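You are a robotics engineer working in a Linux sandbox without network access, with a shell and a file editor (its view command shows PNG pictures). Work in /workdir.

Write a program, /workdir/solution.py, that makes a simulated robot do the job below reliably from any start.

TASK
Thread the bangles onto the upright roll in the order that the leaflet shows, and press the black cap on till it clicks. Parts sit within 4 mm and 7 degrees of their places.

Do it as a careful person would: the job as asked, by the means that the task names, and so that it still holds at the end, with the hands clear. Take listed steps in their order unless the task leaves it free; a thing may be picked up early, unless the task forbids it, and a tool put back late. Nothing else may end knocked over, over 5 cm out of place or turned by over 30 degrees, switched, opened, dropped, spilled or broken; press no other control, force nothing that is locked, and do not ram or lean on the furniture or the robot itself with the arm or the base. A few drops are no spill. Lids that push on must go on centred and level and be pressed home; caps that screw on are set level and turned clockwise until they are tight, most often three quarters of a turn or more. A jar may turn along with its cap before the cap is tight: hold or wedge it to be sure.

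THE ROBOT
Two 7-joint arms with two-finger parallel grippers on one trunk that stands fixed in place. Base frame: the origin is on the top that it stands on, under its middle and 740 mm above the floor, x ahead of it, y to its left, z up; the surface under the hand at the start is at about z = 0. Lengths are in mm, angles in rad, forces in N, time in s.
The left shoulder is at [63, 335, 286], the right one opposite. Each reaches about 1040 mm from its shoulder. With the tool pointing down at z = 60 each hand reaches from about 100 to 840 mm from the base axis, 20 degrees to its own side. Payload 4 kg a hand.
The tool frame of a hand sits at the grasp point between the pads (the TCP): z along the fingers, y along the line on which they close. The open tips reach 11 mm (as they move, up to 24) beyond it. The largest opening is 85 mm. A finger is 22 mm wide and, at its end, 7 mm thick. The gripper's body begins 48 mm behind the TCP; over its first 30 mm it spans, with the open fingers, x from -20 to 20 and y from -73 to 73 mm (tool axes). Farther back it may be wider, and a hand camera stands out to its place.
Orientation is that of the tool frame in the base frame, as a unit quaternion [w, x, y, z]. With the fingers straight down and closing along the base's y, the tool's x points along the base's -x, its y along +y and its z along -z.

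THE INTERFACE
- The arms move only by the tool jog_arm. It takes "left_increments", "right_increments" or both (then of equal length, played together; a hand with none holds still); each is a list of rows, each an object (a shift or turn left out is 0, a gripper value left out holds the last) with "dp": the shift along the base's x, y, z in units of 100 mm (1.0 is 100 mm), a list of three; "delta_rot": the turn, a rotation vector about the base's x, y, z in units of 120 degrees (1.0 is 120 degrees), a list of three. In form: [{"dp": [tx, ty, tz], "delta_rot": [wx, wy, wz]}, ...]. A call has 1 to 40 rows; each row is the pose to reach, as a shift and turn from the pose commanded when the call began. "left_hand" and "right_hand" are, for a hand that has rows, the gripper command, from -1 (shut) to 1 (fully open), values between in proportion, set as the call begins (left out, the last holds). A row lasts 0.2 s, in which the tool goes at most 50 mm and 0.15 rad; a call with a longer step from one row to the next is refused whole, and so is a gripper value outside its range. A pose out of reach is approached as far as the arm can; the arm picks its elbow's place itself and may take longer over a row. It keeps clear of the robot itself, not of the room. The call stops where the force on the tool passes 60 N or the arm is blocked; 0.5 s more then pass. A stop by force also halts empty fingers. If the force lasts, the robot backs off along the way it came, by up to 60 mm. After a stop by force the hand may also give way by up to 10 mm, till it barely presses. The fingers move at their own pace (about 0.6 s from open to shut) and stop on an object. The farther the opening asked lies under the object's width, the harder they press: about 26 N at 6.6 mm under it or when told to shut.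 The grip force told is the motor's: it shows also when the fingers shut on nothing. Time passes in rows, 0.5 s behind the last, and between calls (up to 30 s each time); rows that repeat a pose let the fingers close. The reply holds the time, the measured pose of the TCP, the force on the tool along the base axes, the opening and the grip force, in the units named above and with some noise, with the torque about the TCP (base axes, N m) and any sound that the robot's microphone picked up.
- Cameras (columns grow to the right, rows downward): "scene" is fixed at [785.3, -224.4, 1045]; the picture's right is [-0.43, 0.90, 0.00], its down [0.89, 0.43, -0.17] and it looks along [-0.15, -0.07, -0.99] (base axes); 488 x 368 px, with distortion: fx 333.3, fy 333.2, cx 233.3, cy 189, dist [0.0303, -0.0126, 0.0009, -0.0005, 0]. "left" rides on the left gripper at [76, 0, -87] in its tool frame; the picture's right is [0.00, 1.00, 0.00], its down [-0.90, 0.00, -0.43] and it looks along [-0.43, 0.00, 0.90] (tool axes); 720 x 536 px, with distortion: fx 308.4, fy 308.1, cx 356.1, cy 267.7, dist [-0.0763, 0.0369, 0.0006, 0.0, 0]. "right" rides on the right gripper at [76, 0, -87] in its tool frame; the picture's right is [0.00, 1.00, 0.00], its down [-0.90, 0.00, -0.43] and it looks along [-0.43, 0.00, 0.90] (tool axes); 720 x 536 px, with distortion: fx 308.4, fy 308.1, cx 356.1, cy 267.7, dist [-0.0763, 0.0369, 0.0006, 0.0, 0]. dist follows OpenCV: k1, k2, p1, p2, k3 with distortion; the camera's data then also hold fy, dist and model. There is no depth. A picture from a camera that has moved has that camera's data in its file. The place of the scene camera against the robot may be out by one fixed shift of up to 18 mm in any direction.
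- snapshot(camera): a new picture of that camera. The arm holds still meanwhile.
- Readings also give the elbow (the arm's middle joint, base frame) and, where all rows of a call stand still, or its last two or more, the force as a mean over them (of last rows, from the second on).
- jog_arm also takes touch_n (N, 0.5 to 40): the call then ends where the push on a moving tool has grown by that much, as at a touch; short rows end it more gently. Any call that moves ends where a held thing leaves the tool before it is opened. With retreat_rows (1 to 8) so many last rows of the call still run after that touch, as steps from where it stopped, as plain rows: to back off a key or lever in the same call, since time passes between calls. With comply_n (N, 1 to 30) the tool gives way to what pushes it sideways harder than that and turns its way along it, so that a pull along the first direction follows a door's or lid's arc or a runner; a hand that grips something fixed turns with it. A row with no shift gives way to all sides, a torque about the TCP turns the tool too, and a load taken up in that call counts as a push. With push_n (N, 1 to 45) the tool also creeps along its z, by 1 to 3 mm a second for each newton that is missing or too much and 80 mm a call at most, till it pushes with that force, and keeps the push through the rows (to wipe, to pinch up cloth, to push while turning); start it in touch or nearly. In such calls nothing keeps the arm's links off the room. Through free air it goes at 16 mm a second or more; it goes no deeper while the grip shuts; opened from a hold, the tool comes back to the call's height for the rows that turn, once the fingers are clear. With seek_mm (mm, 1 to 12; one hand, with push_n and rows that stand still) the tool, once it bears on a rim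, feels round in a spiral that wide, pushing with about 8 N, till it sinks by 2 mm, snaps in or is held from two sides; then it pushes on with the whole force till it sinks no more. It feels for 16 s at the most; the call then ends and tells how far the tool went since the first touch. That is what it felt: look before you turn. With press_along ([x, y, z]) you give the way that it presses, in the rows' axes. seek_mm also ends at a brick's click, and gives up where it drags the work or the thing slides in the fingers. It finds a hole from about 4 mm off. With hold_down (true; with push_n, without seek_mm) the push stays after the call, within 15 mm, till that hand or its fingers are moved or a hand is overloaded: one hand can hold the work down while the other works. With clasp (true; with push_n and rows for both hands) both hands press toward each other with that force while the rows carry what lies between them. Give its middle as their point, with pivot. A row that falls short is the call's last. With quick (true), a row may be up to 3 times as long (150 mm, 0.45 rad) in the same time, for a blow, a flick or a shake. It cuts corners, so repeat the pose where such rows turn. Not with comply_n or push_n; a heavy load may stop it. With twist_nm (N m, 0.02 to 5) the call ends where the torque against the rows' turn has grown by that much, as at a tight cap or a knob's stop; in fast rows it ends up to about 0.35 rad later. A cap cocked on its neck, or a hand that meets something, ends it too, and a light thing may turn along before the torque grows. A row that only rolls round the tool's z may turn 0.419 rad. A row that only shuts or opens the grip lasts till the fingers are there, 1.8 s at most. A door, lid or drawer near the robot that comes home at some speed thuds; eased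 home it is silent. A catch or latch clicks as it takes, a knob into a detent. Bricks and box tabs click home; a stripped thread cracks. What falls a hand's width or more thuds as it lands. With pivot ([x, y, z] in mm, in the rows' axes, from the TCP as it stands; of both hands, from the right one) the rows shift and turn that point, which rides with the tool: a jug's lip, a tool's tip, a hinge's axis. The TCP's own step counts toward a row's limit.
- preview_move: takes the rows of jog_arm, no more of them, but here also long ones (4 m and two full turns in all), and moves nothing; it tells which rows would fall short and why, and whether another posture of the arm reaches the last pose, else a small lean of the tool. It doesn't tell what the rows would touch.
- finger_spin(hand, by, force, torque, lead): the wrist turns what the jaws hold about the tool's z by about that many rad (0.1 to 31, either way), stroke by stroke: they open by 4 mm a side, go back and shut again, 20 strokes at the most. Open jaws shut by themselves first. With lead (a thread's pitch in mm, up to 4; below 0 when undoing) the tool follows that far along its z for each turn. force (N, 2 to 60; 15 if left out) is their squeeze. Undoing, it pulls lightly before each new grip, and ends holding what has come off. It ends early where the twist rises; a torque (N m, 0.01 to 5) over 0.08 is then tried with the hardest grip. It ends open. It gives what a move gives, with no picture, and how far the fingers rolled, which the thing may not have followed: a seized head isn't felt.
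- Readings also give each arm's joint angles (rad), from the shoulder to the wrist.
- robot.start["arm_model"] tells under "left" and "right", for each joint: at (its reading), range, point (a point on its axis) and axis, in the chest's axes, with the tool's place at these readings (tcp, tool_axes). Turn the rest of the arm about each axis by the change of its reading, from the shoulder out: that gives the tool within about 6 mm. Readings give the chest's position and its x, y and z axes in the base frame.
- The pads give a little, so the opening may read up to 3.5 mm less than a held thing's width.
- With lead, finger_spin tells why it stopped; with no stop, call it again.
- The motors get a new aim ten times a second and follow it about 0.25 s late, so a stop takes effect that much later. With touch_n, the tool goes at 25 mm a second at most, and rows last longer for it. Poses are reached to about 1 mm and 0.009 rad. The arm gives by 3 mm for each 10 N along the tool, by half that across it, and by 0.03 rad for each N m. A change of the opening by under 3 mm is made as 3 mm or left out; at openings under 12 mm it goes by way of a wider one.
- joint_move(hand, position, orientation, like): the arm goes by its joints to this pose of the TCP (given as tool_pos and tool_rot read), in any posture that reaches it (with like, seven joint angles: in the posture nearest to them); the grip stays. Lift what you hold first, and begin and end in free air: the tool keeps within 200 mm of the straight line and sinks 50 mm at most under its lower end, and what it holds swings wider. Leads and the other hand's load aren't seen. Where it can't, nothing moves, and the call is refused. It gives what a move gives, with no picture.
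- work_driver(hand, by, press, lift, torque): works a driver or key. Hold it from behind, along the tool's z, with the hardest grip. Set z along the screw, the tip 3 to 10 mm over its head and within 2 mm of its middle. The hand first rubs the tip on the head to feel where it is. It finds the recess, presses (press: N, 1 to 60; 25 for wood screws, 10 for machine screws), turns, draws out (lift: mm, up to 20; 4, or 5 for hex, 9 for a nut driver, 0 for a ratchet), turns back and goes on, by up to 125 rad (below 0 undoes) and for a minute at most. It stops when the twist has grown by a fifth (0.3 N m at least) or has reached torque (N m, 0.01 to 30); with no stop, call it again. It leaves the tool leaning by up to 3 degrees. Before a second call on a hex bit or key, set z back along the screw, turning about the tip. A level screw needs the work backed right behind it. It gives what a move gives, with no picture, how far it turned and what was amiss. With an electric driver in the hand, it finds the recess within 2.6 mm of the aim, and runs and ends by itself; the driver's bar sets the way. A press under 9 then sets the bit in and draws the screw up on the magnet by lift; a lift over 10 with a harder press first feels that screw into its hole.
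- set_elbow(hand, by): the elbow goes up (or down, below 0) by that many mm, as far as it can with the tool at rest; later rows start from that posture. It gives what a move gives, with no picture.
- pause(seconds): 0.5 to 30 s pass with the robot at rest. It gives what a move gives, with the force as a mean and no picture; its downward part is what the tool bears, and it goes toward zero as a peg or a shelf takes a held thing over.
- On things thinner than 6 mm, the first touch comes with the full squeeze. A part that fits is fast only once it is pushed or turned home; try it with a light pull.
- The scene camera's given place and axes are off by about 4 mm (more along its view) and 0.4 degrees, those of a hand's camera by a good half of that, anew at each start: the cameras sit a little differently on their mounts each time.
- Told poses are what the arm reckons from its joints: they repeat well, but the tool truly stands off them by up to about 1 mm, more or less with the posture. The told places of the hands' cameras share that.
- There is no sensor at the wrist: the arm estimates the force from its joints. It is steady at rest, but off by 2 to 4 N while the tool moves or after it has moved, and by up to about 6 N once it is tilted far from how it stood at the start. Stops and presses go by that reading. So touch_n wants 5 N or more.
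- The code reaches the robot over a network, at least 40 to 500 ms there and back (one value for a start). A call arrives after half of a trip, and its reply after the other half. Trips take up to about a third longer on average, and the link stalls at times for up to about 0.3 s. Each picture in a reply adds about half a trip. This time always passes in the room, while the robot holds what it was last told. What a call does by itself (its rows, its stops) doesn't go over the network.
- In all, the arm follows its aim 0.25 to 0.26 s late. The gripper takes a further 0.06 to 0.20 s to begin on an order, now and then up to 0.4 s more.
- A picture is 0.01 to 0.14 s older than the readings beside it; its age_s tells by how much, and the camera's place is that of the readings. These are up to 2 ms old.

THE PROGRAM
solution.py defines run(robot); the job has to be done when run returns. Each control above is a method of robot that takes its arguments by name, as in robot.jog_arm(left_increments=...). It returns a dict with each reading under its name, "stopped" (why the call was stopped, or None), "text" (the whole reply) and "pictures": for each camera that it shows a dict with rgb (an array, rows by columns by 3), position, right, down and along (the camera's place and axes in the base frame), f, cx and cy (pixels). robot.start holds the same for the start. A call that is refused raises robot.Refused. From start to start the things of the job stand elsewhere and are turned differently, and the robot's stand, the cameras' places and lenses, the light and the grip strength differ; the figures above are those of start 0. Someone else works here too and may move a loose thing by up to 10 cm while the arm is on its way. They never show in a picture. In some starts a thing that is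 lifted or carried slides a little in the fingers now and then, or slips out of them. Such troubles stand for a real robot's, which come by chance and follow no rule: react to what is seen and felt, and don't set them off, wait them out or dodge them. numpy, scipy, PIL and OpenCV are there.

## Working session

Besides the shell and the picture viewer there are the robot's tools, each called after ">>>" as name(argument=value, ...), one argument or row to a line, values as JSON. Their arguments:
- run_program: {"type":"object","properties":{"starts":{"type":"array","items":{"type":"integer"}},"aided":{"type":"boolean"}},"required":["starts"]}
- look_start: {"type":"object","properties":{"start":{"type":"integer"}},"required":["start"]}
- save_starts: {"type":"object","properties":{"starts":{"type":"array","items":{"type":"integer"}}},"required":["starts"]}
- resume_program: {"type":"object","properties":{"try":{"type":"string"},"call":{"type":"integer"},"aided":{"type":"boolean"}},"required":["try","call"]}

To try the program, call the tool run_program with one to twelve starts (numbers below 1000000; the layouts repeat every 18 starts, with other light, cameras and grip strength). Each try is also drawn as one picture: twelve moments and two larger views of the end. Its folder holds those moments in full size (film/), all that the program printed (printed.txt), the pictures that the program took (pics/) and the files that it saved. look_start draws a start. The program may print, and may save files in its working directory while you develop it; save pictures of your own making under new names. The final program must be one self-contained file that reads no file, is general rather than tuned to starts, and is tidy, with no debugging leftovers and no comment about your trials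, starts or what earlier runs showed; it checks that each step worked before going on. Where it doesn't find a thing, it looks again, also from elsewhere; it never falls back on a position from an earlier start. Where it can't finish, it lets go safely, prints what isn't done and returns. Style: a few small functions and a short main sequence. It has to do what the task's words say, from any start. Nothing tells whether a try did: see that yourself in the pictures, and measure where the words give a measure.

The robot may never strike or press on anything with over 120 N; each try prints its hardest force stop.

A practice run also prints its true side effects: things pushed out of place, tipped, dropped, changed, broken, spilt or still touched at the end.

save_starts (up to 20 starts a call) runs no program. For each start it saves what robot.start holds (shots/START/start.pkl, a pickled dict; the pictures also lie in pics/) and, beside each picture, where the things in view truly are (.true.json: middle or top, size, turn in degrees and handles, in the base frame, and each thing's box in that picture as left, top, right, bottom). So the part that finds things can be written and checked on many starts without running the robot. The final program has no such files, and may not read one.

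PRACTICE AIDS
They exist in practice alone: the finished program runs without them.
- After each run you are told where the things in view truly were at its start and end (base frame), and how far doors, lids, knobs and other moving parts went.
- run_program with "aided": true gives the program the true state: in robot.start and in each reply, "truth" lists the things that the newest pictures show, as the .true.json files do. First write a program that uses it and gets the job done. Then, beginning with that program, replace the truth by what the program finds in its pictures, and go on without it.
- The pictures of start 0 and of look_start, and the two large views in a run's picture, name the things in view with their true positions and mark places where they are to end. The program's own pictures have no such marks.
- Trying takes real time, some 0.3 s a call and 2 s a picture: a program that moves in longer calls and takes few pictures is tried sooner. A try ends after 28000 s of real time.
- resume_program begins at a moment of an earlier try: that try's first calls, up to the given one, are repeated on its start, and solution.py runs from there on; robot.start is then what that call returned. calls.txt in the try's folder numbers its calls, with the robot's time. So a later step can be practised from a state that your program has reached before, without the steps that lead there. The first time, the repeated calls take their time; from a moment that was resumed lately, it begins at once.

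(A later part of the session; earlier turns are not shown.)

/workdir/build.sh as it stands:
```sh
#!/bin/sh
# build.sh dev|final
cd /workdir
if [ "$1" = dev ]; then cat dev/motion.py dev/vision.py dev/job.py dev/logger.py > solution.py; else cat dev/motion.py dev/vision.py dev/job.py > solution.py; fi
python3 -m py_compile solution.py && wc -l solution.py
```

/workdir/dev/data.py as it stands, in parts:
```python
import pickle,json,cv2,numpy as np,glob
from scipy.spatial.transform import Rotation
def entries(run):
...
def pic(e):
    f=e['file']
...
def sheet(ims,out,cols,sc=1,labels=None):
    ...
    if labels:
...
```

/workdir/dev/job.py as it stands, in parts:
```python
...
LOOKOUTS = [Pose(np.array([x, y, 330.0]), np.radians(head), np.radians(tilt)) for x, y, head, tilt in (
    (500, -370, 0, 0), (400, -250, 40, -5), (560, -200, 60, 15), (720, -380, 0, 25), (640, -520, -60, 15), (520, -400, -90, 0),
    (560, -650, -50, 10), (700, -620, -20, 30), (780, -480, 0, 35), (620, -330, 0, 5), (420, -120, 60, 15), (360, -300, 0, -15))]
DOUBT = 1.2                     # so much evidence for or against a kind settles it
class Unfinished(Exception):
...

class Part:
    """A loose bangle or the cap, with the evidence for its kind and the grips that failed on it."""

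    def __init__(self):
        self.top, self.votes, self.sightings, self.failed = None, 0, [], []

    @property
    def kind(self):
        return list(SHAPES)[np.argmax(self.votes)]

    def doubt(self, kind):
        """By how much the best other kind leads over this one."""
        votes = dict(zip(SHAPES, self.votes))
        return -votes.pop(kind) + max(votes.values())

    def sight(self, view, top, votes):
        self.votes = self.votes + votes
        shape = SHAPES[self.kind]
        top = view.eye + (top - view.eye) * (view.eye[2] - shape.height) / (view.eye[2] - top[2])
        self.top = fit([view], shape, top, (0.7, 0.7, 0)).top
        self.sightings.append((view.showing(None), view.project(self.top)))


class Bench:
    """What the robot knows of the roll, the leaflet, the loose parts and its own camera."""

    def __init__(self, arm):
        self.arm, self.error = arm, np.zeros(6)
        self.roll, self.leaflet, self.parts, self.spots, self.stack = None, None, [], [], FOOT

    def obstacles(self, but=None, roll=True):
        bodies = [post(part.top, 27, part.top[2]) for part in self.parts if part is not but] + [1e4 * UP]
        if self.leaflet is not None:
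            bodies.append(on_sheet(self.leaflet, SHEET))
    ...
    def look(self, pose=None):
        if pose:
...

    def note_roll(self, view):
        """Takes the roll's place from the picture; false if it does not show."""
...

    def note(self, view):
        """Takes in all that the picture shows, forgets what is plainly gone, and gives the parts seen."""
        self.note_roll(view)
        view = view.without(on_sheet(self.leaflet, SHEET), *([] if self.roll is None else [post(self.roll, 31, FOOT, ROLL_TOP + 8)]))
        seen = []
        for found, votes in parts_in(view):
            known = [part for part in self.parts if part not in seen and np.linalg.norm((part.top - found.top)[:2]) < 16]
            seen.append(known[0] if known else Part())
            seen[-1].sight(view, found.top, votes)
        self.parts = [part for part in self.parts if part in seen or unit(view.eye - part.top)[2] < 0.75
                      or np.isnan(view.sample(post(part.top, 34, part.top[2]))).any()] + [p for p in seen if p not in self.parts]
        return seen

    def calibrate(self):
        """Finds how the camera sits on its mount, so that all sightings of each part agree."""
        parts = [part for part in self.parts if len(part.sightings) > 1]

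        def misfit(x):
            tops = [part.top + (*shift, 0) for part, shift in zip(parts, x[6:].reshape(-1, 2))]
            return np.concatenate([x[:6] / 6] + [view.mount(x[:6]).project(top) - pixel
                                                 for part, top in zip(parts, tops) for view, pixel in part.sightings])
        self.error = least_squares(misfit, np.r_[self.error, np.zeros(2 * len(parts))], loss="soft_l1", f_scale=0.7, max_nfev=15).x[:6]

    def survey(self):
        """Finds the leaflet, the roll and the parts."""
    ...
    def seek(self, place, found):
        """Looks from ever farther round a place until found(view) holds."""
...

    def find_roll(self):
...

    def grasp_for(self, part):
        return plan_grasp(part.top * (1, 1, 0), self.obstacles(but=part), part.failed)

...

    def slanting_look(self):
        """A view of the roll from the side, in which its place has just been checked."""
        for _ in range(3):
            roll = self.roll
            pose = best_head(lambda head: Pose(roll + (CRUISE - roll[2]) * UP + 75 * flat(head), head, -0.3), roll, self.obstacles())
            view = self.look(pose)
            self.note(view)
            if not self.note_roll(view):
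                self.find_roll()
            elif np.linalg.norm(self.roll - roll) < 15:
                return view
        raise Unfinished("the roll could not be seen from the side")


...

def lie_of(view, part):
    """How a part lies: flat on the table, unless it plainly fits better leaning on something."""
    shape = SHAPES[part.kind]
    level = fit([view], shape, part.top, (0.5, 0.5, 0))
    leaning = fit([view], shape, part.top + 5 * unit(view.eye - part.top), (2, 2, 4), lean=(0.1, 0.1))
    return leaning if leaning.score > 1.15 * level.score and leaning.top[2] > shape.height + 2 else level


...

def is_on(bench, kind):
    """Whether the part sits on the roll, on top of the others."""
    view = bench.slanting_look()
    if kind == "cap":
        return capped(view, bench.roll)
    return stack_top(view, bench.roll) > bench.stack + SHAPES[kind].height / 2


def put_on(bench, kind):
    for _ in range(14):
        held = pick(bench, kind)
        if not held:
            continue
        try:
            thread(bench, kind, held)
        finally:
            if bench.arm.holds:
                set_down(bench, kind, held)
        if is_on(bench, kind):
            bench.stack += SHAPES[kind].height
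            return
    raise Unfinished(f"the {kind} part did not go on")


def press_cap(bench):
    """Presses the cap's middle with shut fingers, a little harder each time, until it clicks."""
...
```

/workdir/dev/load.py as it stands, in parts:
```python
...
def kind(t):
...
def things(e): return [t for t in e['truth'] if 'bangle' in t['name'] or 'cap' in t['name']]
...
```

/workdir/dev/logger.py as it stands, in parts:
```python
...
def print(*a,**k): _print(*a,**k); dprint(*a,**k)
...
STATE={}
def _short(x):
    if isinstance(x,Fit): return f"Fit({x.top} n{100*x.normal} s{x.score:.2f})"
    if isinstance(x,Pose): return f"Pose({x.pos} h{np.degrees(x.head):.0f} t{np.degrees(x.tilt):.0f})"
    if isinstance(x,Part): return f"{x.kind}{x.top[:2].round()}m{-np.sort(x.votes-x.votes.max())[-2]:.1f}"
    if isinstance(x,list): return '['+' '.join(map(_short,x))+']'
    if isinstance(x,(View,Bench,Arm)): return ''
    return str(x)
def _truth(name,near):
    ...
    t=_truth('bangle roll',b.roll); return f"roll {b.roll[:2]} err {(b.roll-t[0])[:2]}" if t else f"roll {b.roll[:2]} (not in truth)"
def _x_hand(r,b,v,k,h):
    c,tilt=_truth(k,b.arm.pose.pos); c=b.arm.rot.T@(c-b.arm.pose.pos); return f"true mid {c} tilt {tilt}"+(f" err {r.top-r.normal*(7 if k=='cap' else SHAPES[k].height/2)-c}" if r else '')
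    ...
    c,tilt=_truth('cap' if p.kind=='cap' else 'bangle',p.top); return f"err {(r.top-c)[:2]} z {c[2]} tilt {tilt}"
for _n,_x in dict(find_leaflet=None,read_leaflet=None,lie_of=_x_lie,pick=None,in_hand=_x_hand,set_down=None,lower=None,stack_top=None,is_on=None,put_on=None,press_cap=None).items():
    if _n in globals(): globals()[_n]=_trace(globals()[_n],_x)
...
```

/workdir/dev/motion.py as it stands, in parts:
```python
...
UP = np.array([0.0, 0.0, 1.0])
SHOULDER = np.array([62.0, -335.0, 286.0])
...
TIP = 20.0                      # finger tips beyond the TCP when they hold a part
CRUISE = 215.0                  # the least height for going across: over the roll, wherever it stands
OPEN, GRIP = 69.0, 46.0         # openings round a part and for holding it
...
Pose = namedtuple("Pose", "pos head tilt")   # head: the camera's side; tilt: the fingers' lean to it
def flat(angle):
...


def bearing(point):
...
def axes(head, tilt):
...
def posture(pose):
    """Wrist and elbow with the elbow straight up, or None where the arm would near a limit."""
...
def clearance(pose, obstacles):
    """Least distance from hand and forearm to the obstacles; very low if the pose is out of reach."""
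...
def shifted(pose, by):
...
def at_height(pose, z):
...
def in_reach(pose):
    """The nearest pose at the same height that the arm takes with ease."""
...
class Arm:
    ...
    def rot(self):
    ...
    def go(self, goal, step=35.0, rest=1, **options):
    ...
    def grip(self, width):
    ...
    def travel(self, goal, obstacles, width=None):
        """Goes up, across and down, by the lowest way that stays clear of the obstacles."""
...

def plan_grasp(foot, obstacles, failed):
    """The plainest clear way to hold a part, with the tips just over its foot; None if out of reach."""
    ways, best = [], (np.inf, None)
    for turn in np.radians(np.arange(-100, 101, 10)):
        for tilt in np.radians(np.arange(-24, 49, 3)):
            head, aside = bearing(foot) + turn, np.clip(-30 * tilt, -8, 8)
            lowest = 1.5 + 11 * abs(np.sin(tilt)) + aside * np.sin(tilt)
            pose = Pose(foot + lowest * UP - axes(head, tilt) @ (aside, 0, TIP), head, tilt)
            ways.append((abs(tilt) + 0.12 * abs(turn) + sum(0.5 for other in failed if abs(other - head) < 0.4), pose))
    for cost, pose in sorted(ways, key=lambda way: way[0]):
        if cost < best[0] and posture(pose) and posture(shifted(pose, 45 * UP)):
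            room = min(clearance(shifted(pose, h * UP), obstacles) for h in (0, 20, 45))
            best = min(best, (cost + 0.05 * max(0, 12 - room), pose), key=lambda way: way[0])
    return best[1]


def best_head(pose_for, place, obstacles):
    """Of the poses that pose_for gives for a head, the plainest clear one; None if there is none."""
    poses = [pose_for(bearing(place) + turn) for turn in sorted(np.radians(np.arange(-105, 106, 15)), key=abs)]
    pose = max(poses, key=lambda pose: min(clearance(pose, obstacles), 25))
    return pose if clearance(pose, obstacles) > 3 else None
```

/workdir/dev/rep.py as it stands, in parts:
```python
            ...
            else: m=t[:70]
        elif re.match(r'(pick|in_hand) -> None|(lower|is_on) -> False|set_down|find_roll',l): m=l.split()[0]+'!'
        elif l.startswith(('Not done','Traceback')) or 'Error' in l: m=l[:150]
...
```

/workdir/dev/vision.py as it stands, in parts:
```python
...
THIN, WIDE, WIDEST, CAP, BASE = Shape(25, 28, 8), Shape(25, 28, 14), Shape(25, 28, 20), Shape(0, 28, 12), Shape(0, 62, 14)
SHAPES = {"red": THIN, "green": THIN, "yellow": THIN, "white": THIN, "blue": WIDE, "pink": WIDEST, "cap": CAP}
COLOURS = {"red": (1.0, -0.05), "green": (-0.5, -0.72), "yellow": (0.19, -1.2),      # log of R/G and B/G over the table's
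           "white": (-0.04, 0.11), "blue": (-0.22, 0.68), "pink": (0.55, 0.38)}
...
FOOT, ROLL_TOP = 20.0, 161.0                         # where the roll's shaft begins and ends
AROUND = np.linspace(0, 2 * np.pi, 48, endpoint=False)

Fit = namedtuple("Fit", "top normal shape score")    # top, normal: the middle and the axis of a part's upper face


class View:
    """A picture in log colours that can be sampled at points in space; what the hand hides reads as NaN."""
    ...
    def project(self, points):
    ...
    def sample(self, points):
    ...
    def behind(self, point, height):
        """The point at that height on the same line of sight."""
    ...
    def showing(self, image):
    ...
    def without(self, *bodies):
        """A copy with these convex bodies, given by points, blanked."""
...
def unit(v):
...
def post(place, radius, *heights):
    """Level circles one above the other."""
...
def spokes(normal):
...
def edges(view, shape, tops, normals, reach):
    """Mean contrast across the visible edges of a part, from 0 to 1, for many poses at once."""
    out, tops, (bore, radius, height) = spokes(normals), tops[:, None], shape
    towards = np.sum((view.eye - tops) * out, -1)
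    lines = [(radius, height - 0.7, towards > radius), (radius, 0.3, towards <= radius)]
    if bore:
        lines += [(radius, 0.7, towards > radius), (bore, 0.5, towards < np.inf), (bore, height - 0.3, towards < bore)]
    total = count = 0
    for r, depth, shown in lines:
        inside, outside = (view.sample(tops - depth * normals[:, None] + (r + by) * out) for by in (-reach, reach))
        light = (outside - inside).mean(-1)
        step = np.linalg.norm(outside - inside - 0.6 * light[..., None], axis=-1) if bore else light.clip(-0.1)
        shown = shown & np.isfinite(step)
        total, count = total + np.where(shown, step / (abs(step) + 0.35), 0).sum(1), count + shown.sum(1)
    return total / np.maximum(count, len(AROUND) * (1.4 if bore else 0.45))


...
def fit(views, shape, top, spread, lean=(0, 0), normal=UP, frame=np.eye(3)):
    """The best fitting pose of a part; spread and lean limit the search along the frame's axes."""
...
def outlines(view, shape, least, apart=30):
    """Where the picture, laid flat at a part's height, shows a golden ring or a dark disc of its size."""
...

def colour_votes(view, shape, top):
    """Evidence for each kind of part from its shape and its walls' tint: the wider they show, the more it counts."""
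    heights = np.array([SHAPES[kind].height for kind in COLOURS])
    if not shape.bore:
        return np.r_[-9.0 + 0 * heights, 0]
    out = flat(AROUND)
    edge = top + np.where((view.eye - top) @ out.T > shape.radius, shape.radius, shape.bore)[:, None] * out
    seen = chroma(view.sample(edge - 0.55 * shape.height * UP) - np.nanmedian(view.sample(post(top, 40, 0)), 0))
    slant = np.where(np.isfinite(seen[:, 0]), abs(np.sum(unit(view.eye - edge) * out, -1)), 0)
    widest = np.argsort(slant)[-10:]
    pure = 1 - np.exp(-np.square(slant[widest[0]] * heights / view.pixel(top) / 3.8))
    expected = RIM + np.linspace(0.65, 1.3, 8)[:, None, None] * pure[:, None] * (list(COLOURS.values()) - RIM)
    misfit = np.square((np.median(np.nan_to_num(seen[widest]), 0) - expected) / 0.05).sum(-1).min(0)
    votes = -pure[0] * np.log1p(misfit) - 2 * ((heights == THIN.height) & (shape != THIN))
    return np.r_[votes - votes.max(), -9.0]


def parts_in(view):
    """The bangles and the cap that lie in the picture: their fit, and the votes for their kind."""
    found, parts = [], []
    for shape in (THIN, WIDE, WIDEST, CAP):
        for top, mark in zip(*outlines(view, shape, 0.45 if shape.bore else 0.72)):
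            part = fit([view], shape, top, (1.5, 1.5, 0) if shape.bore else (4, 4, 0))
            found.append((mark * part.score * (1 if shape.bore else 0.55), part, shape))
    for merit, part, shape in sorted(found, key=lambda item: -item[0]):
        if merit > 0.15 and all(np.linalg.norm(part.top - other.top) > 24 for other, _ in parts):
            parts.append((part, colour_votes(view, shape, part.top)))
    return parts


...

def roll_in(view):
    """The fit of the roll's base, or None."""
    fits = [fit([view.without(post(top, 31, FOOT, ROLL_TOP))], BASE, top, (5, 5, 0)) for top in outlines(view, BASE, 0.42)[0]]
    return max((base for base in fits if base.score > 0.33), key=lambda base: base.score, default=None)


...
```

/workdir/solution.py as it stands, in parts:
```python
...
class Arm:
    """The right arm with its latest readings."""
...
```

```bash
cd /workdir && cp dev/job.py dev/job_before_refactor.py && python3 - <<'E'
import re
def sub(s,a,b):
    assert s.count(a)==1,(s.count(a),a)
    return s.replace(a,b)
def cut(s,start,end,new):
    i=s.index(start); j=s.index(end,i) if end else len(s)
    return s[:i]+new+s[j:]
# ---- motion
s=open('dev/motion.py').read()
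s=cut(s,'def plan_grasp(','def best_head(','''def gripping(foot, head, tilt):
    """The pose that takes a part by its sides, with the tips just over its foot."""
    aside = np.clip(-30 * tilt, -8, 8)
    lowest = 1.5 + 11 * abs(np.sin(tilt)) + aside * np.sin(tilt)
    return Pose(foot + lowest * UP - axes(head, tilt) @ (aside, 0, TIP), head, tilt)


def plan_grasp(foot, normal, obstacles, failed):
    """The plainest clear grip that is square to the part and unlike the failed ones; None if out of reach."""
    ways, best = [], (np.inf, None)
    for turn in np.radians(np.arange(-100, 101, 10)):
        head = bearing(foot) + turn
        cost = 0.12 * abs(turn) + 5 * abs(normal @ flat(head + np.pi / 2)) + sum(0.5 for other in failed if abs(other - head) < 0.4)
        ways += [(cost + abs(tilt), gripping(foot, head, tilt)) for tilt in np.radians(np.arange(-24, 49, 3))]
    for cost, pose in sorted(ways, key=lambda way: way[0]):
        if cost < best[0] and posture(pose) and posture(shifted(pose, 45 * UP)):
            room = min(clearance(shifted(pose, h * UP), obstacles) for h in (0, 20, 45))
            best = min(best, (cost + 0.05 * max(0, 12 - room), pose), key=lambda way: way[0])
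    return best[1]


''')
open('dev/motion.py','w').write(s)
# ---- vision
s=open('dev/vision.py').read()
s=sub(s,'''
Fit = namedtuple("Fit", "top normal shape score")    # top, normal: the middle and the axis of a part's upper face

''','''

class Fit(namedtuple("Fit", "top normal shape score")):
    """How a part lies: the middle and the axis of its upper face, its shape, and how well that fits a picture."""

    @property
    def foot(self):
        return self.top - self.shape.height * self.normal

''')
s=sub(s,'''        inside, outside = (view.sample(tops - depth * normals[:, None] + (r + by) * out) for by in (-reach, reach))
        light = (outside - inside).mean(-1)
        step = np.linalg.norm(outside - inside - 0.6 * light[..., None], axis=-1) if bore else light.clip(-0.1)
''','''        line = tops - depth * normals[:, None] + r * out
        inside, outside = view.sample(line - reach * out), view.sample(line + reach * out)
        if bore:
            step = np.linalg.norm(outside - inside - 0.6 * (outside - inside).mean(-1, keepdims=True), axis=-1)
        else:                                        # a disc is dark also farther in, unlike the groove of an upturned cap
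            step = (outside - np.maximum(inside, view.sample(line - 9 * out))).mean(-1).clip(-0.1)
''')
s=cut(s,'def parts_in(','def roll_in(','''def parts_in(view, expected):
    """The bangles and the cap that lie flat in the picture; the expected ones count even if they show faintly."""
    found, parts = [(0.55, fit([view], lie.shape, lie.top, (1.5, 1.5, 0))) for lie in expected], []
    for shape in (THIN, WIDE, WIDEST):
        found += [(mark, fit([view], shape, top, (1.5, 1.5, 0))) for top, mark in zip(*outlines(view, shape, 0.45))]
    found += [(0.55 * mark, fit([view], CAP, top, (4, 4, 0))) for top, mark in zip(*outlines(view, CAP, 0.72))]
    for weight, part in sorted(found, key=lambda item: -item[0] * item[1].score):
        if weight * part.score > 0.15 and all(np.linalg.norm(part.top - other.top) > 24 for other in parts):
            parts.append(part)
    return parts


def leaning_near(view, level):
    """The fit of a bangle that leans on something, be it the one that was taken as level or one over it; or None."""
    def aside(top):
        return np.linalg.norm(view.behind(top, level.top[2]) - level.top)
    sight, found = unit(view.eye - level.top), []
    frame = np.column_stack([*spokes(sight)[[0, 12]], sight])
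    tops, marks = outlines(view, WIDE, 0.25, apart=8)
    for start in [level.top] + [top for top in tops[np.argsort(-marks)] if 5 < aside(top) < 55][:4]:
        free = max((fit([view], shape, view.behind(start, shape.height + 7), (2, 2, 4), (0.13, 0.13), frame=frame)
                    for shape in (THIN, WIDE, WIDEST)), key=lambda free: free.score)
        enough = 0.33 if 9 < aside(free.top) < 50 else max(0.3, 1.12 * level.score)
        if free.score > enough and 0.86 < free.normal[2] < 0.993 and 2.5 < free.foot[2] < 20:
            found.append(free)
    return max(found, key=lambda free: free.score, default=None)


def upturned(view, cap):
    """Whether the cap lies open side up: its inner wall then shows as a dark groove within its rim."""
    light = view.sample(cap.top + np.arange(15, 28, 0.5)[:, None, None] * flat(AROUND)).mean(-1)
    return np.nanpercentile((np.minimum(light[:-12], light[12:]) - light[6:-6]).max(0), 60) > 0.11


''')
s=sub(s,'def colour_votes(view, shape, top):','def colour_votes(view, part):')
s=sub(s,'''    heights = np.array([SHAPES[kind].height for kind in COLOURS])
''','''    top, shape, heights = part.top, part.shape, np.array([SHAPES[kind].height for kind in COLOURS])
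''')
open('dev/vision.py','w').write(s)
# ---- job
s=open('dev/job.py').read()
s=cut(s,'class Part:','class Bench:','''class Part:
    """A loose bangle or the cap, with the evidence for its kind and where each picture showed it."""

    def __init__(self):
        self.lie, self.votes, self.sightings = None, np.zeros(len(SHAPES)), []

    @property
    def top(self):
        return self.lie.top

    def doubt(self, kind):
        """By how much the best other kind leads over this one."""
        votes = dict(zip(SHAPES, self.votes))
        return -votes.pop(kind) + max(votes.values())

    def sight(self, view, found):
        """Takes in a new sighting; older evidence is capped, so that a close look can overrule it."""
        self.votes = np.maximum(self.votes - self.votes.max(), -2) + colour_votes(view, found)
        shape = SHAPES[min(SHAPES, key=self.doubt)]
        self.lie = fit([view], shape, view.behind(found.top, shape.height), (0.7, 0.7, 0))
        self.sightings.append((view.showing(None), view.project(self.top)))


''')
s=sub(s,'''        self.roll, self.leaflet, self.parts, self.spots, self.stack = None, None, [], [], FOOT

    def obstacles(self, but=None, roll=True):
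        bodies = [post(part.top, 27, part.top[2]) for part in self.parts if part is not but] + [1e4 * UP]
''','''        self.roll, self.stack, self.leaflet = None, FOOT, None
        self.parts, self.spots, self.failed = [], [], []            # spots: known bare table; failed: places and heads

    def others(self, lie):
        return [part for part in self.parts if lie is None or np.linalg.norm((part.top - lie.top)[:2]) > 20]

    def obstacles(self, but=None, roll=True):
        bodies = [post(part.top, 27, part.top[2]) for part in self.others(but)] + [1e4 * UP]
''')
s=cut(s,'        seen = []\n','    def calibrate','''        plain = [part for part in self.parts if unit(view.eye - part.top)[2] > 0.75
                 and np.isfinite(view.sample(post(part.top, 34, part.top[2]))).all()]
        seen = []
        for found in parts_in(view, [part.lie for part in plain]):
            known = [part for part in self.parts if part not in seen and np.linalg.norm((part.top - found.top)[:2]) < 16]
            seen.append(known[0] if known else Part())
            seen[-1].sight(view, found)
        self.parts = seen + [part for part in self.parts if part not in seen + plain]
        return seen

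''')
s=cut(s,'    def grasp_for(','    def slanting_look','''    def failures(self, lie):
        return [head for place, head in self.failed if np.linalg.norm((place - lie.top)[:2]) < 20]

    def grasp_for(self, lie):
        return plan_grasp(lie.foot, lie.normal, self.obstacles(but=lie), self.failures(lie))

    def likeliest(self, kind, doubt=DOUBT, tries=4):
        """The part within reach that is most surely of that kind, if any may be."""
        parts = [part for part in self.parts if part.doubt(kind) < doubt and len(self.failures(part.lie)) < tries]
        return next((part for part in sorted(parts, key=lambda part: part.doubt(kind)) if self.grasp_for(part.lie)), None)

    def find(self, kind):
        """The likeliest part of that kind; where none shows from anywhere, another one that may hide it."""
        if not self.likeliest(kind):
            self.seek(self.arm.pose.pos, lambda view: self.note(view) and self.likeliest(kind))
        part = self.likeliest(kind) or self.likeliest(kind, doubt=9, tries=1)
        if not part:
            raise Unfinished(f"no {kind} part within reach was found")
        return part

''')
s=cut(s,'def lie_of(','def is_on(','''def hover(bench, part):
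    """Brings the open fingers over a part, checking it from high and from low; gives the low view, or None."""
    arm = bench.arm
    arm.travel(in_reach(at_height(bench.grasp_for(part.lie), CRUISE)), bench.obstacles(), OPEN)
    grasp = part in bench.note(bench.look()) and bench.grasp_for(part.lie)
    if grasp and arm.go(in_reach(at_height(grasp, CRUISE)), rest=0) and arm.go(shifted(grasp, 40 * UP), touch_n=12):
        view = bench.look()
        return view if part in bench.note(view) else None


def take(bench, lie):
    """Grips the part under the hand; gives its fit in tool axes, or None."""
    arm = bench.arm
    grasp = gripping(lie.foot, arm.pose.head, arm.pose.tilt)
    arm.go(at_height(grasp, arm.pose.pos[2]), rest=0)
    arm.go(grasp, touch_n=7)
    if arm.pose.pos[2] < grasp.pos[2] + 3:
        arm.grip(GRIP)
    if arm.holds:
        bench.parts = bench.others(lie)
        return in_tool_axes(arm, lie)


def in_tool_axes(arm, lie):
    return lie._replace(top=arm.rot.T @ (lie.top - arm.pose.pos), normal=arm.rot.T @ lie.normal)


def in_base_axes(arm, held):
    return held._replace(top=arm.pose.pos + arm.rot @ held.top, normal=arm.rot @ held.normal)


def holding(held, foot, head):
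    """The pose that holds the part level with the middle of its underside at that place."""
    tilt = np.arctan2(held.normal[0], -held.normal[2])
    return Pose(foot - axes(head, tilt) @ held.foot, head, tilt)


def let_go(arm):
    arm.grip(OPEN)
    arm.go(in_reach(at_height(arm.pose, max(CRUISE, arm.pose.pos[2] + 20))))


def set_down(bench, held):
    """Lays the held part on a free place of the table."""
    arm, obstacles = bench.arm, bench.obstacles()
    spots = [spot for spot in bench.spots if obstacles.query(spot + 8 * UP)[0] > 42]
    for spot in sorted(spots, key=lambda spot: np.linalg.norm(spot - bench.roll)):
        pose = best_head(lambda head: holding(held, spot, head), spot, obstacles)
        if pose:
            arm.travel(shifted(pose, 30 * UP), obstacles)
            break
    else:
        pose = at_height(arm.pose, TIP)
    arm.go(pose, touch_n=7)
    let_go(arm)
    bench.note(bench.look())


def lay_flat(bench, leaning):
    """Moves a bangle that leans on something to a free place."""
    grasp = bench.grasp_for(leaning)
    held = grasp and bench.arm.travel(shifted(grasp, 40 * UP), bench.obstacles()) and take(bench, leaning)
    if held:
        set_down(bench, held)


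def turn_over(bench, cap):
    """Turns the cap over beside the roll by two quarter turns, between which it stands on its edge."""
    arm, held = bench.arm, take(bench, cap)
    if not held:
        return
    head = bearing(bench.roll) + 0.27 * np.sign(bearing(bench.roll) - bearing(bench.leaflet))
    spot = SHOULDER * (1, 1, 0) + 555 * flat(head)

    def pinching(out, height, tilt):
        return Pose(spot + out * flat(head) + height * UP - axes(head, tilt) @ (0, 0, 16), head, tilt)
    laying = holding(held, spot, head)
    if not arm.travel(in_reach(shifted(laying, 30 * UP)), bench.obstacles()):
        return
    arm.go(shifted(laying, 30 * UP))
    arm.go(laying, touch_n=7)
    arm.grip(OPEN)
    for tilt, out, height, width in ((-0.42, 0, 9.6, GRIP), (1.18, 0, 24, OPEN), (-0.42, 7, 28, GRIP), (1.15, 7, 13, OPEN)):
        arm.go(pinching(out, 45, arm.pose.tilt), rest=0)
        arm.go(pinching(out, 45, tilt))
        arm.go(pinching(out, height, tilt), step=2, touch_n=7)
        arm.grip(width)
        if width == GRIP and not arm.holds:
            return
    arm.go(pinching(0, 45, arm.pose.tilt), rest=0)
    arm.go(pinching(0, 90, 0.0))


def pick(bench, kind):
    """Grips a part of that kind and gives its fit in tool axes; None if that failed or it first had to be laid right."""
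    part = bench.find(kind)
    view = hover(bench, part)
    bench.failed.append((part.top, bench.arm.pose.head))
    if view:
        leaning = part.lie.shape.bore and leaning_near(view, part.lie)
        if leaning:
            lay_flat(bench, leaning)
        elif part.lie.shape == CAP and upturned(view, part.lie):
            turn_over(bench, part.lie)
        elif part.doubt(kind) < -DOUBT and (held := take(bench, part.lie)):
            return held
    let_go(bench.arm)


def in_hand(bench, view, held):
    """The held part's fit as the picture shows it, or None if it is askew or not to be made out."""
    arm, bare = bench.arm, View(view.told, np.inf, bench.error)
    guess = in_base_axes(arm, held._replace(top=held.top * (1, 0, 1)))
    found = in_tool_axes(arm, fit([bare], held.shape, guess.top, (2.5, 0.7, 5), (0.05, 0.03), guess.normal, arm.rot))
    return found if found.score > 0.27 and abs(found.normal[1]) < 0.1 else None


def sees_roll(bench, view, held):
    """Takes the roll's place from a picture in which the held part hides some of it."""
    lie = in_base_axes(bench.arm, held)
    return bench.note_roll(view.without(np.vstack([face + 31 * spokes(lie.normal) for face in (lie.top, lie.foot)])))


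def thread(bench, held):
    """Lines the held part up over the roll, lowers it and lets it go; it is kept in hand where that fails."""
    arm, sought = bench.arm, False

    def over(height):
        foot = np.array([*bench.roll[:2], height])
        return best_head(lambda head: holding(held, foot, head), foot, bench.obstacles(roll=False))
    for _ in range(8):
        pose = over(ROLL_TOP + 30)
        if not pose or not arm.travel(pose, bench.obstacles(roll=False)) or not arm.holds:
            return
        view = bench.look()
        held = in_hand(bench, view, held)
        if not held:
            return
        sought = not sees_roll(bench, view, held) and not sought
        pose = over(ROLL_TOP + 8)
        if sought:
            bench.find_roll()
        elif pose and np.linalg.norm((pose.pos - arm.pose.pos)[:2]) < 6 and lower(bench, held, pose):
            return let_go(arm)


def lower(bench, held, start):
    """Takes the held part down the roll as far as stack and palm allow; false if it is not on it."""
    arm, roll = bench.arm, bench.roll
    above = start.pos[2] - ROLL_TOP - 8                                  # the TCP over the part's underside
    tips = TIP * np.cos(start.tilt) + 11 * abs(np.sin(start.tilt))
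    palm = 44 * np.cos(start.tilt) - 20 * abs(np.sin(start.tilt))
    rest, entered = (ROLL_TOP - 10, ROLL_TOP - 4) if held.shape == CAP else (bench.stack + 2, ROLL_TOP - 13)
    if arm.go(start):
        arm.go(at_height(start, max(rest + above, bench.stack + 2 + tips, ROLL_TOP + 4 - palm)), touch_n=7)
    if arm.holds and arm.pose.pos[2] - above < entered:
        sees_roll(bench, bench.look(), held)
        if np.linalg.norm(bench.roll - roll) < 10:
            return True
    if arm.holds:
        arm.go(at_height(arm.pose, start.pos[2] + 10))
    return False


''')
s=sub(s,'''    for _ in range(14):
        held = pick(bench, kind)
        if not held:
            continue
        try:
            thread(bench, kind, held)
        finally:
            if bench.arm.holds:
                set_down(bench, kind, held)
''','''    bench.failed = []
    for _ in range(20):
        held = pick(bench, kind)
        if not held:
            continue
        try:
            thread(bench, held)
        finally:
            if bench.arm.holds:
                set_down(bench, held)
''')
open('dev/job.py','w').write(s)
# ---- logger
s=open('dev/logger.py').read()
s=sub(s,'''return f"{x.kind}{x.top''','''return f"{min(SHAPES,key=x.doubt)}{x.top''')
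s=cut(s,'def _x_hand','for _n,_x in dict(find_leaflet','''def _x_hand(r,b,v,h):
    k=STATE['kind']; c,tilt=_truth(k,b.arm.pose.pos); c=b.arm.rot.T@(c-b.arm.pose.pos); return f"true mid {c} tilt {tilt}"+(f" err {r.top-r.normal*(7 if k=='cap' else SHAPES[k].height/2)-c}" if r else '')
def _x_lie(r,v,p):
    p=r if isinstance(r,Fit) else p
    c,tilt=_truth('bangle' if p.shape.bore else 'cap',p.top); return f"err {((p.top+p.foot)/2-c)} tilt {tilt}"
''')
s=sub(s,"lie_of=_x_lie,","leaning_near=_x_lie,upturned=_x_lie,lay_flat=None,turn_over=None,")
open('dev/logger.py','w').write(s)
s=open('dev/rep.py').read()
s=sub(s,"set_down|find_roll'","set_down|find_roll|lay_flat|turn_over'")
open('dev/rep.py','w').write(s)
E
./build.sh dev; cat dev/t_replay.py
```

```text
946 solution.py
# replays the pictures of dev runs through Bench.note and lists weak or wrong kinds at the low looks
exec(open('dev/load.py').read())
import glob
for run in sorted(glob.glob(f'runs/{sys.argv[1]}_*'))[int(sys.argv[2])::2]:
    E=entries(run); b=Bench(None); it=iter(E); b.look=lambda pose: view(next(it),False); b.survey(); out=[]
    T={tuple(t['centre']):t for e in E[:6] for t in things(e) if kind(t)!='base'}.values()
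    for p in b.parts:
        t=min(T,key=lambda t:np.linalg.norm((t['centre']-p.top)[:2])); d=np.linalg.norm((t['centre']-p.top)[:2])
        if d>6 or p.doubt(kind(t))>0: out.append((p.kind,kind(t) if d<15 else 'FP',round(d),round(float(p.doubt(kind(t))),1)))
    M=[]
    for e in E:
        if e['tag'].startswith('close_in'):
            seen=b.note(View(pic(e),e['width'],b.error))
            if e['pos'][2]<120:
                t=min(things(e),key=lambda t:np.linalg.norm(np.array(t['centre'])-e['pos'])); P=[p for p in seen if np.linalg.norm((p.top-t['centre'])[:2])<10]
                M.append((round(float(-P[0].doubt(kind(t))),1) if P else -99,kind(t)))
    print(run,len(T),out,sorted(M)[:3])
```

```bash
cd /workdir && grep -n "^def \|^class \|    def " dev/job.py | tr '\n' ' ' | cut -c1-2500; wc -l solution.py; ls runs | tail -5
```

```text
11:class Unfinished(Exception): 15:class Part: 18:    def __init__(self): 22:    def top(self): 25:    def doubt(self, kind): 30:    def sight(self, view, found): 38:class Bench: 41:    def __init__(self, arm): 46:    def others(self, lie): 49:    def obstacles(self, but=None, roll=True): 57:    def look(self, pose=None): 62:    def note_roll(self, view): 69:    def note(self, view): 83:    def calibrate(self): 87:        def misfit(x): 93:    def survey(self): 111:    def seek(self, place, found): 119:    def find_roll(self): 123:    def failures(self, lie): 126:    def grasp_for(self, lie): 129:    def likeliest(self, kind, doubt=DOUBT, tries=4): 134:    def find(self, kind): 143:    def slanting_look(self): 159:def read_leaflet(bench, places): 170:def study(bench): 181:def hover(bench, part): 191:def take(bench, lie): 204:def in_tool_axes(arm, lie): 208:def in_base_axes(arm, held): 212:def holding(held, foot, head): 218:def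 let_go(arm): 223:def set_down(bench, held): 239:def lay_flat(bench, leaning): 247:def turn_over(bench, cap): 255:    def pinching(out, height, tilt): 274:def pick(bench, kind): 290:def in_hand(bench, view, held): 298:def sees_roll(bench, view, held): 304:def thread(bench, held): 308:    def over(height): 327:def lower(bench, held, start): 345:def is_on(bench, kind): 353:def put_on(bench, kind): 370:def press_cap(bench): 394:def run(robot): 
946 solution.py
011_start2
011_start9
012_start117
012_start200
012_start34
```

```bash
cd /workdir && cat > dev/t_replay.py <<'E'
# replays the pictures of dev runs through Bench.note and lists weak or wrong kinds, leaning and upturned alarms at the low looks
exec(open('dev/load.py').read())
import glob
for run in sorted(sum((glob.glob(f'runs/{n}_*') for n in sys.argv[1].split(',')),[]))[int(sys.argv[2])::2]:
    E=entries(run); b=Bench(None); it=iter(E); b.look=lambda pose: view(next(it),False); b.survey(); out=[]
    T={tuple(t['centre']):t for e in E[:6] for t in things(e) if kind(t)!='base'}.values()
    for p in b.parts:
        t=min(T,key=lambda t:np.linalg.norm((t['centre']-p.top)[:2])); d=np.linalg.norm((t['centre']-p.top)[:2])
        if d>6 or p.doubt(kind(t))>0: out.append((min(SHAPES,key=p.doubt),kind(t) if d<15 else 'FP',round(d),round(float(p.doubt(kind(t))),1)))
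    M=[];A=[];D=[];G=[];TT=[];RE=[]
    for e in E:
        if not e['truth']: continue
        low=e['tag'].startswith(('close_in','hover','dlow')) and e['pos'][2]<120
        if e['tag'].startswith(('close_in','hover','dlow','dhigh','dropped','slanting')):
            v=View(pic(e),e['width'],b.error); seen=b.note(v)
            G+=[(e['file'][-9:-6],p.top.round().tolist()) for p in seen if min(np.linalg.norm((p.top-t['centre'])[:2]) for t in things(e) or [dict(centre=(0,0,0))])>15]
            RE+=[np.linalg.norm((b.roll-t['centre'])[:2]) for t in things(e) if kind(t)=='base' and e['tag'].startswith('slanting')]
            if low:
                t=min(things(e),key=lambda t:np.linalg.norm(np.array(t['centre'])-e['pos'])); P=[p for p in seen if np.linalg.norm((p.top-t['centre'])[:2])<(10 if t['tilt']%180<3 else 30)]
                if np.linalg.norm((np.array(t['centre'])-e['pos'])[:2])>40: continue
                M.append((round(float(-P[0].doubt(kind(t))),1) if P else -99,kind(t)))
                if P:
                    lie=P[0].lie; t0=time.time(); l=leaning_near(v,lie) if lie.shape.bore else upturned(v,lie); TT.append(time.time()-t0)
                    if l or 3<t['tilt']<177: A.append((kind(t),t['tilt'],l if not isinstance(l,Fit) else round(float(min(np.linalg.norm((l.top+l.foot)/2-t['centre']) for t in things(e))),1)))
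                    else: D.append(np.linalg.norm((lie.top-t['centre'])[:2]))
    print(run[5:],len(T),out,sorted(M)[:2],'alarm',A,'ghost',G[:4],len(G),f"err {max(D,default=0):.1f} roll {max(RE,default=0):.1f} t {max(TT,default=0):.1f}",flush=True)
E
export OMP_NUM_THREADS=1; (timeout 560 python3 -W ignore dev/t_replay.py 009,011 0 > /tmp/r0.txt 2>&1 & timeout 560 python3 -W ignore dev/t_replay.py 009,011 1 > /tmp/r1.txt 2>&1; wait); cat /tmp/r0.txt /tmp/r1.txt
```

```text
009_start11 14 [('white', 'FP', 542, 2.7)] [(4.4, 'green'), (5.0, 'white')] alarm [] ghost [] 0 err 1.7 roll 0.5 t 3.6
009_start2 14 [('yellow', 'green', 2, 0.0)] [(5.1, 'red'), (5.2, 'white')] alarm [] ghost [] 0 err 1.4 roll 1.9 t 3.5
009_start5 14 [('white', 'FP', 545, 0.3)] [(3.5, 'blue'), (3.8, 'yellow')] alarm [] ghost [] 0 err 2.1 roll 0.3 t 3.4
009_start8 14 [('yellow', 'green', 1, 0.8), ('yellow', 'green', 1, 0.0)] [(3.6, 'red'), (5.2, 'white')] alarm [] ghost [] 0 err 1.2 roll 1.2 t 3.4
011_start0 14 [('blue', 'blue', 7, -0.0), ('red', 'red', 6, -0.9)] [(-6.4, 'green'), (3.5, 'blue')] alarm [('white', 11, 1.5), ('green', 168, 3.7)] ghost [] 0 err 1.2 roll 0.0 t 3.5
011_start2 14 [] [(-5.3, 'red'), (4.3, 'green')] alarm [('red', 15, 1.5), ('cap', 180, np.True_), ('green', 12, 0.7)] ghost [] 0 err 1.4 roll 0.0 t 3.1
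009_start12 14 [('yellow', 'green', 2, 0.5)] [(4.9, 'white'), (5.0, 'white')] alarm [] ghost [] 0 err 1.0 roll 1.4 t 3.7
009_start4 14 [] [(5.2, 'white'), (5.2, 'white')] alarm [] ghost [] 0 err 2.1 roll 1.3 t 3.4
009_start7 14 [] [(3.0, 'green'), (5.0, 'white')] alarm [] ghost [('284', [982.0, -838.0, 8.0])] 1 err 1.7 roll 1.3 t 3.7
009_start9 14 [] [(4.2, 'green'), (5.0, 'white')] alarm [] ghost [] 0 err 2.3 roll 1.0 t 3.2
011_start15 14 [('white', 'FP', 542, 2.8)] [(-99, 'pink'), (-6.2, 'green')] alarm [('green', 169, 1.1), ('red', 14, 0.6), ('green', 9, 0.9)] ghost [] 0 err 0.7 roll 0.0 t 3.2
011_start9 14 [] [(6.7, 'red')] alarm [] ghost [] 0 err 1.1 roll 0.0 t 0.7
```

```bash
cd /workdir; cat > /tmp/p1.py <<'E'
exec(open('dev/load.py').read())
E=entries('runs/011_start15'); ims=[];lab=[]
for i,e in enumerate(E):
    if e['truth'] and e['tag'].startswith(('dlow','close_in')) and e['pos'][2]<120:
        t=min(things(e),key=lambda t:np.linalg.norm(np.array(t['centre'])-e['pos']))
        if kind(t)=='pink':
            for q in (E[i-1],e):
                v=View(pic(q),q['width'],q['error']); print(q['tag'],q['pos'],t['centre'],t['tilt'],[(f.top.round(),f.shape.height,round(f.score,2)) for f in parts_in(v,[]) if np.linalg.norm(f.top-t['centre'])<70],[(o.round(),m) for o,m in zip(*outlines(v,WIDEST,0.2)) if np.linalg.norm(o-t['centre'])<40])
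                ims.append(pic(q)['rgb'][60:420,120:600]); lab.append(q['tag'])
sheet(ims,'/tmp/s.png',2,1,lab)
E
python3 -W ignore /tmp/p1.py
```

```text
close_in pick drop [440.7, -320.4, 214.3] [441.0, -321.0, 10.0] 0 [(array([ 441., -320.,   20.]), 20, np.float64(0.39))] [(array([ 441., -320.,   20.]), np.float64(0.9956866702136364))]
close_in pick drop [441.8, -320.2, 61.3] [441.0, -321.0, 10.0] 0 [(array([ 441., -320.,   20.]), 20, np.float64(0.39))] [(array([ 422., -346.,   20.]), np.float64(0.21604949267794232)), (array([ 442., -320.,   20.]), np.float64(0.9995376256113531))]
dhigh ring [668.4, -450.7, 214.3] [670.0, -451.0, 19.0] 19 [(array([ 734., -451.,    8.]), 8, np.float64(0.5)), (array([ 669., -450.,   20.]), 20, np.float64(0.39))] [(array([ 670., -452.,   20.]), np.float64(0.9575099852830988)), (array([ 693., -442.,   20.]), np.float64(0.23429945214634995)), (array([ 638., -439.,   20.]), np.float64(0.3429615382572906))]
dlow ring [669.3, -451.0, 72.6] [670.0, -451.0, 19.0] 19 [(array([ 734., -451.,    8.]), 8, np.float64(0.49)), (array([ 672., -451.,   20.]), 20, np.float64(0.25))] [(array([ 671., -451.,   20.]), np.float64(0.6268141210330466)), (array([ 699., -444.,   20.]), np.float64(0.3143362202059541))]
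```

View /tmp/s.png

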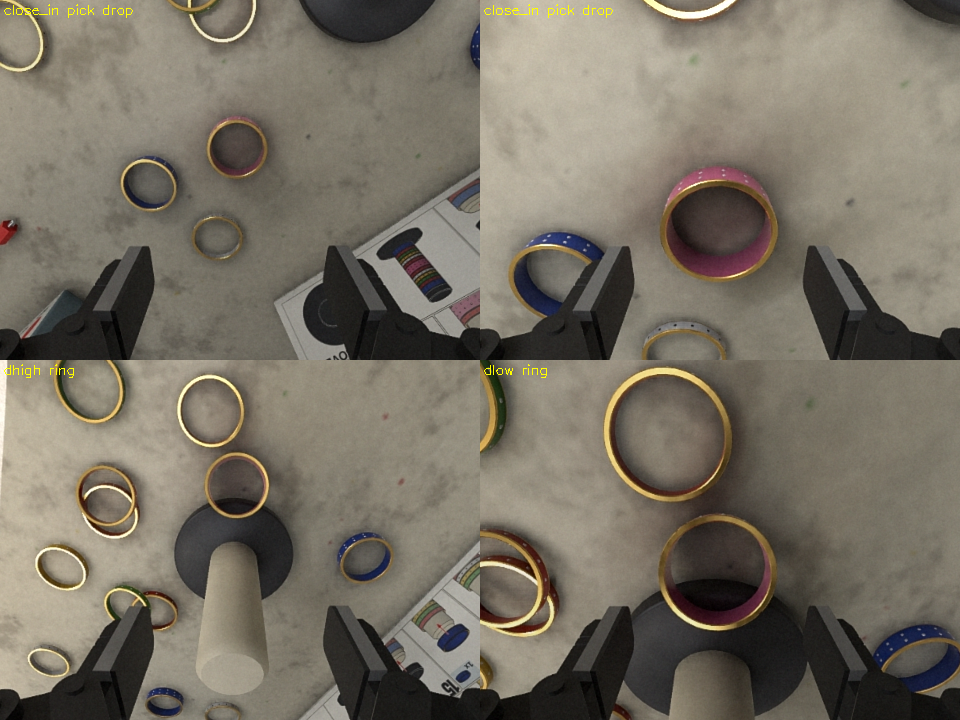

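```bash
cd /workdir && python3 - <<'E'
def sub(s,a,b):
    assert s.count(a)==1,(s.count(a),a)
    return s.replace(a,b)
s=open('dev/vision.py').read()
s=sub(s,'''def leaning_near(view, level):
    """The fit of a bangle that leans on something, be it the one that was taken as level or one over it; or None."""
    def aside(top):
        return np.linalg.norm(view.behind(top, level.top[2]) - level.top)
''','''def leaning_near(view, lie):
    """The fit of a bangle that leans on something, be it the one that was taken as level or one over it; or None."""
    def aside(top):
        return np.linalg.norm(view.behind(top, level.top[2]) - level.top)
    level = fit([view], lie.shape, lie.top, (1.5, 1.5, 0))
''')
open('dev/vision.py','w').write(s)
s=open('dev/job.py').read()
s=sub(s,'''    """Brings the open fingers over a part, checking it from high and from low; gives the low view, or None."""''','''    """Brings the open fingers close over a part, checking it from higher up first; gives the view from there, or None."""''')
s=sub(s,'''        view = bench.look()
        return view if part in bench.note(view) else None
''','''        return bench.look()
''')
s=sub(s,'''        leaning = part.lie.shape.bore and leaning_near(view, part.lie)
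        if leaning:
            lay_flat(bench, leaning)
        elif part.lie.shape == CAP and upturned(view, part.lie):
            turn_over(bench, part.lie)
        elif part.doubt(kind) < -DOUBT and (held := take(bench, part.lie)):
''','''        there = part in bench.note(view)
        if part.lie.shape != CAP and (leaning := leaning_near(view, part.lie)):
            lay_flat(bench, leaning)
        elif there and part.lie.shape == CAP and upturned(view, part.lie):
            turn_over(bench, part.lie)
        elif there and part.doubt(kind) < -DOUBT and (held := take(bench, part.lie)):
''')
open('dev/job.py','w').write(s)
E
cat > dev/h_cap.py <<'E'


def _run(robot):
    arm=Arm(robot); bench=Bench(arm); bench.roll=np.array([601.,-423,14]); bench.survey(); bench.stack=147
    put_on(bench,'cap'); press_cap(bench); arm.travel(LOOKOUTS[0], bench.obstacles()); print('Done')
E
./build.sh dev; cat dev/h_cap.py >> solution.py; python3 --version
```

```text
946 solution.py
Python 3.13.15
```

>>> resume_program(
  try="012_start34",
  call=275,
  aided=true,
)

```text
start 34: the program ran to its end; ended at 734 s after 66 calls; force stops 0; side effects: none; picture: runs/013_start34/film.png
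truly, at the start (base frame, mm): bangle roll middle [601.0, -423.0, 81.0], turned 136.0 degrees; wide blue bangle middle [485.0, -338.0, 7.0], turned -81.0 degrees; red bangle middle [636.0, -287.0, 4.0], turned 34.0 degrees; green bangle middle [605.0, -589.0, 4.0], turned 30.0 degrees; yellow bangle middle [400.0, -392.0, 4.0], turned 120.0 degrees; white bangle middle [288.0, -318.0, 4.0], turned -174.0 degrees; red bangle middle [720.0, -353.0, 4.0], turned -4.0 degrees; wide pink bangle middle [463.0, -46.0, 10.0], turned -113.0 degrees; red bangle middle [738.0, -599.0, 4.0], turned -122.0 degrees; white bangle middle [325.0, -177.0, 4.0], turned -108.0 degrees; yellow bangle middle [749.0, -470.0, 4.0], turned 146.0 degrees; green bangle middle [447.0, -216.0, 4.0], turned -38.0 degrees; red bangle middle [512.0, -555.0, 4.0], turned 17.0 degrees; wide blue bangle middle [672.0, -526.0, 7.0], turned -7.0 degrees; black roll cap middle [887.0, -519.0, 7.0], turned -20.0 degrees; air knob middle [172.0, -95.0, 102.0], turned to 0.0 degrees (shut 0.0, open 90.0)
truly, at the end (base frame, mm): bangle roll middle [601.0, -423.0, 81.0], turned 136.0 degrees; wide blue bangle middle [601.0, -422.0, 27.0], turned -85.0 degrees; red bangle middle [602.0, -423.0, 69.0], turned 22.0 degrees; green bangle middle [602.0, -423.0, 46.0], turned 49.0 degrees; yellow bangle middle [602.0, -423.0, 54.0], turned 116.0 degrees; white bangle middle [601.0, -423.0, 62.0], turned 174.0 degrees; red bangle middle [601.0, -422.0, 97.0], turned -19.0 degrees; wide pink bangle middle [602.0, -423.0, 83.0], turned -155.0 degrees; red bangle middle [602.0, -422.0, 129.0], turned -111.0 degrees; white bangle middle [601.0, -423.0, 105.0], turned -149.0 degrees; yellow bangle middle [601.0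, -423.0, 113.0], turned 148.0 degrees; green bangle middle [602.0, -422.0, 121.0], turned -66.0 degrees; red bangle middle [601.0, -422.0, 38.0], turned 32.0 degrees; wide blue bangle middle [601.0, -422.0, 140.0], turned 2.0 degrees; black roll cap middle [969.0, -515.0, 7.0], turned 147.0 degrees; air knob middle [172.0, -95.0, 102.0], turned to 0.0 degrees (shut 0.0, open 90.0)
truly, parts that move: air knob turns from 0 (shut) to 90 (open) degrees: 0 at the start, 0 to 0 on the way, 0 at the end
Traceback (most recent call last):
  File "solution.py", line 943, in run
    try: _run(R)
         ~~~~^^^
  File "solution.py", line 951, in _run
    put_on(bench,'cap'); press_cap(bench); arm.travel(LOOKOUTS[0], bench.obstacles()); print('Done')
    ~~~~~~^^^^^^^^^^^^^
  File "solution.py", line 922, in w
    r=f(*a,**k); x=''
  File "solution.py", line 824, in put_on
    held = pick(bench, kind)
  File "solution.py", line 922, in w
    r=f(*a,**k); x=''
  File "solution.py", line 744, in pick
    part = bench.find(kind)
  File "solution.py", line 922, in w
    r=f(*a,**k); x=''
  File "solution.py", line 609, in find
    raise Unfinished(f"no {kind} part within reach was found")
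<run_path>.Unfinished: no cap part within reach was found
```

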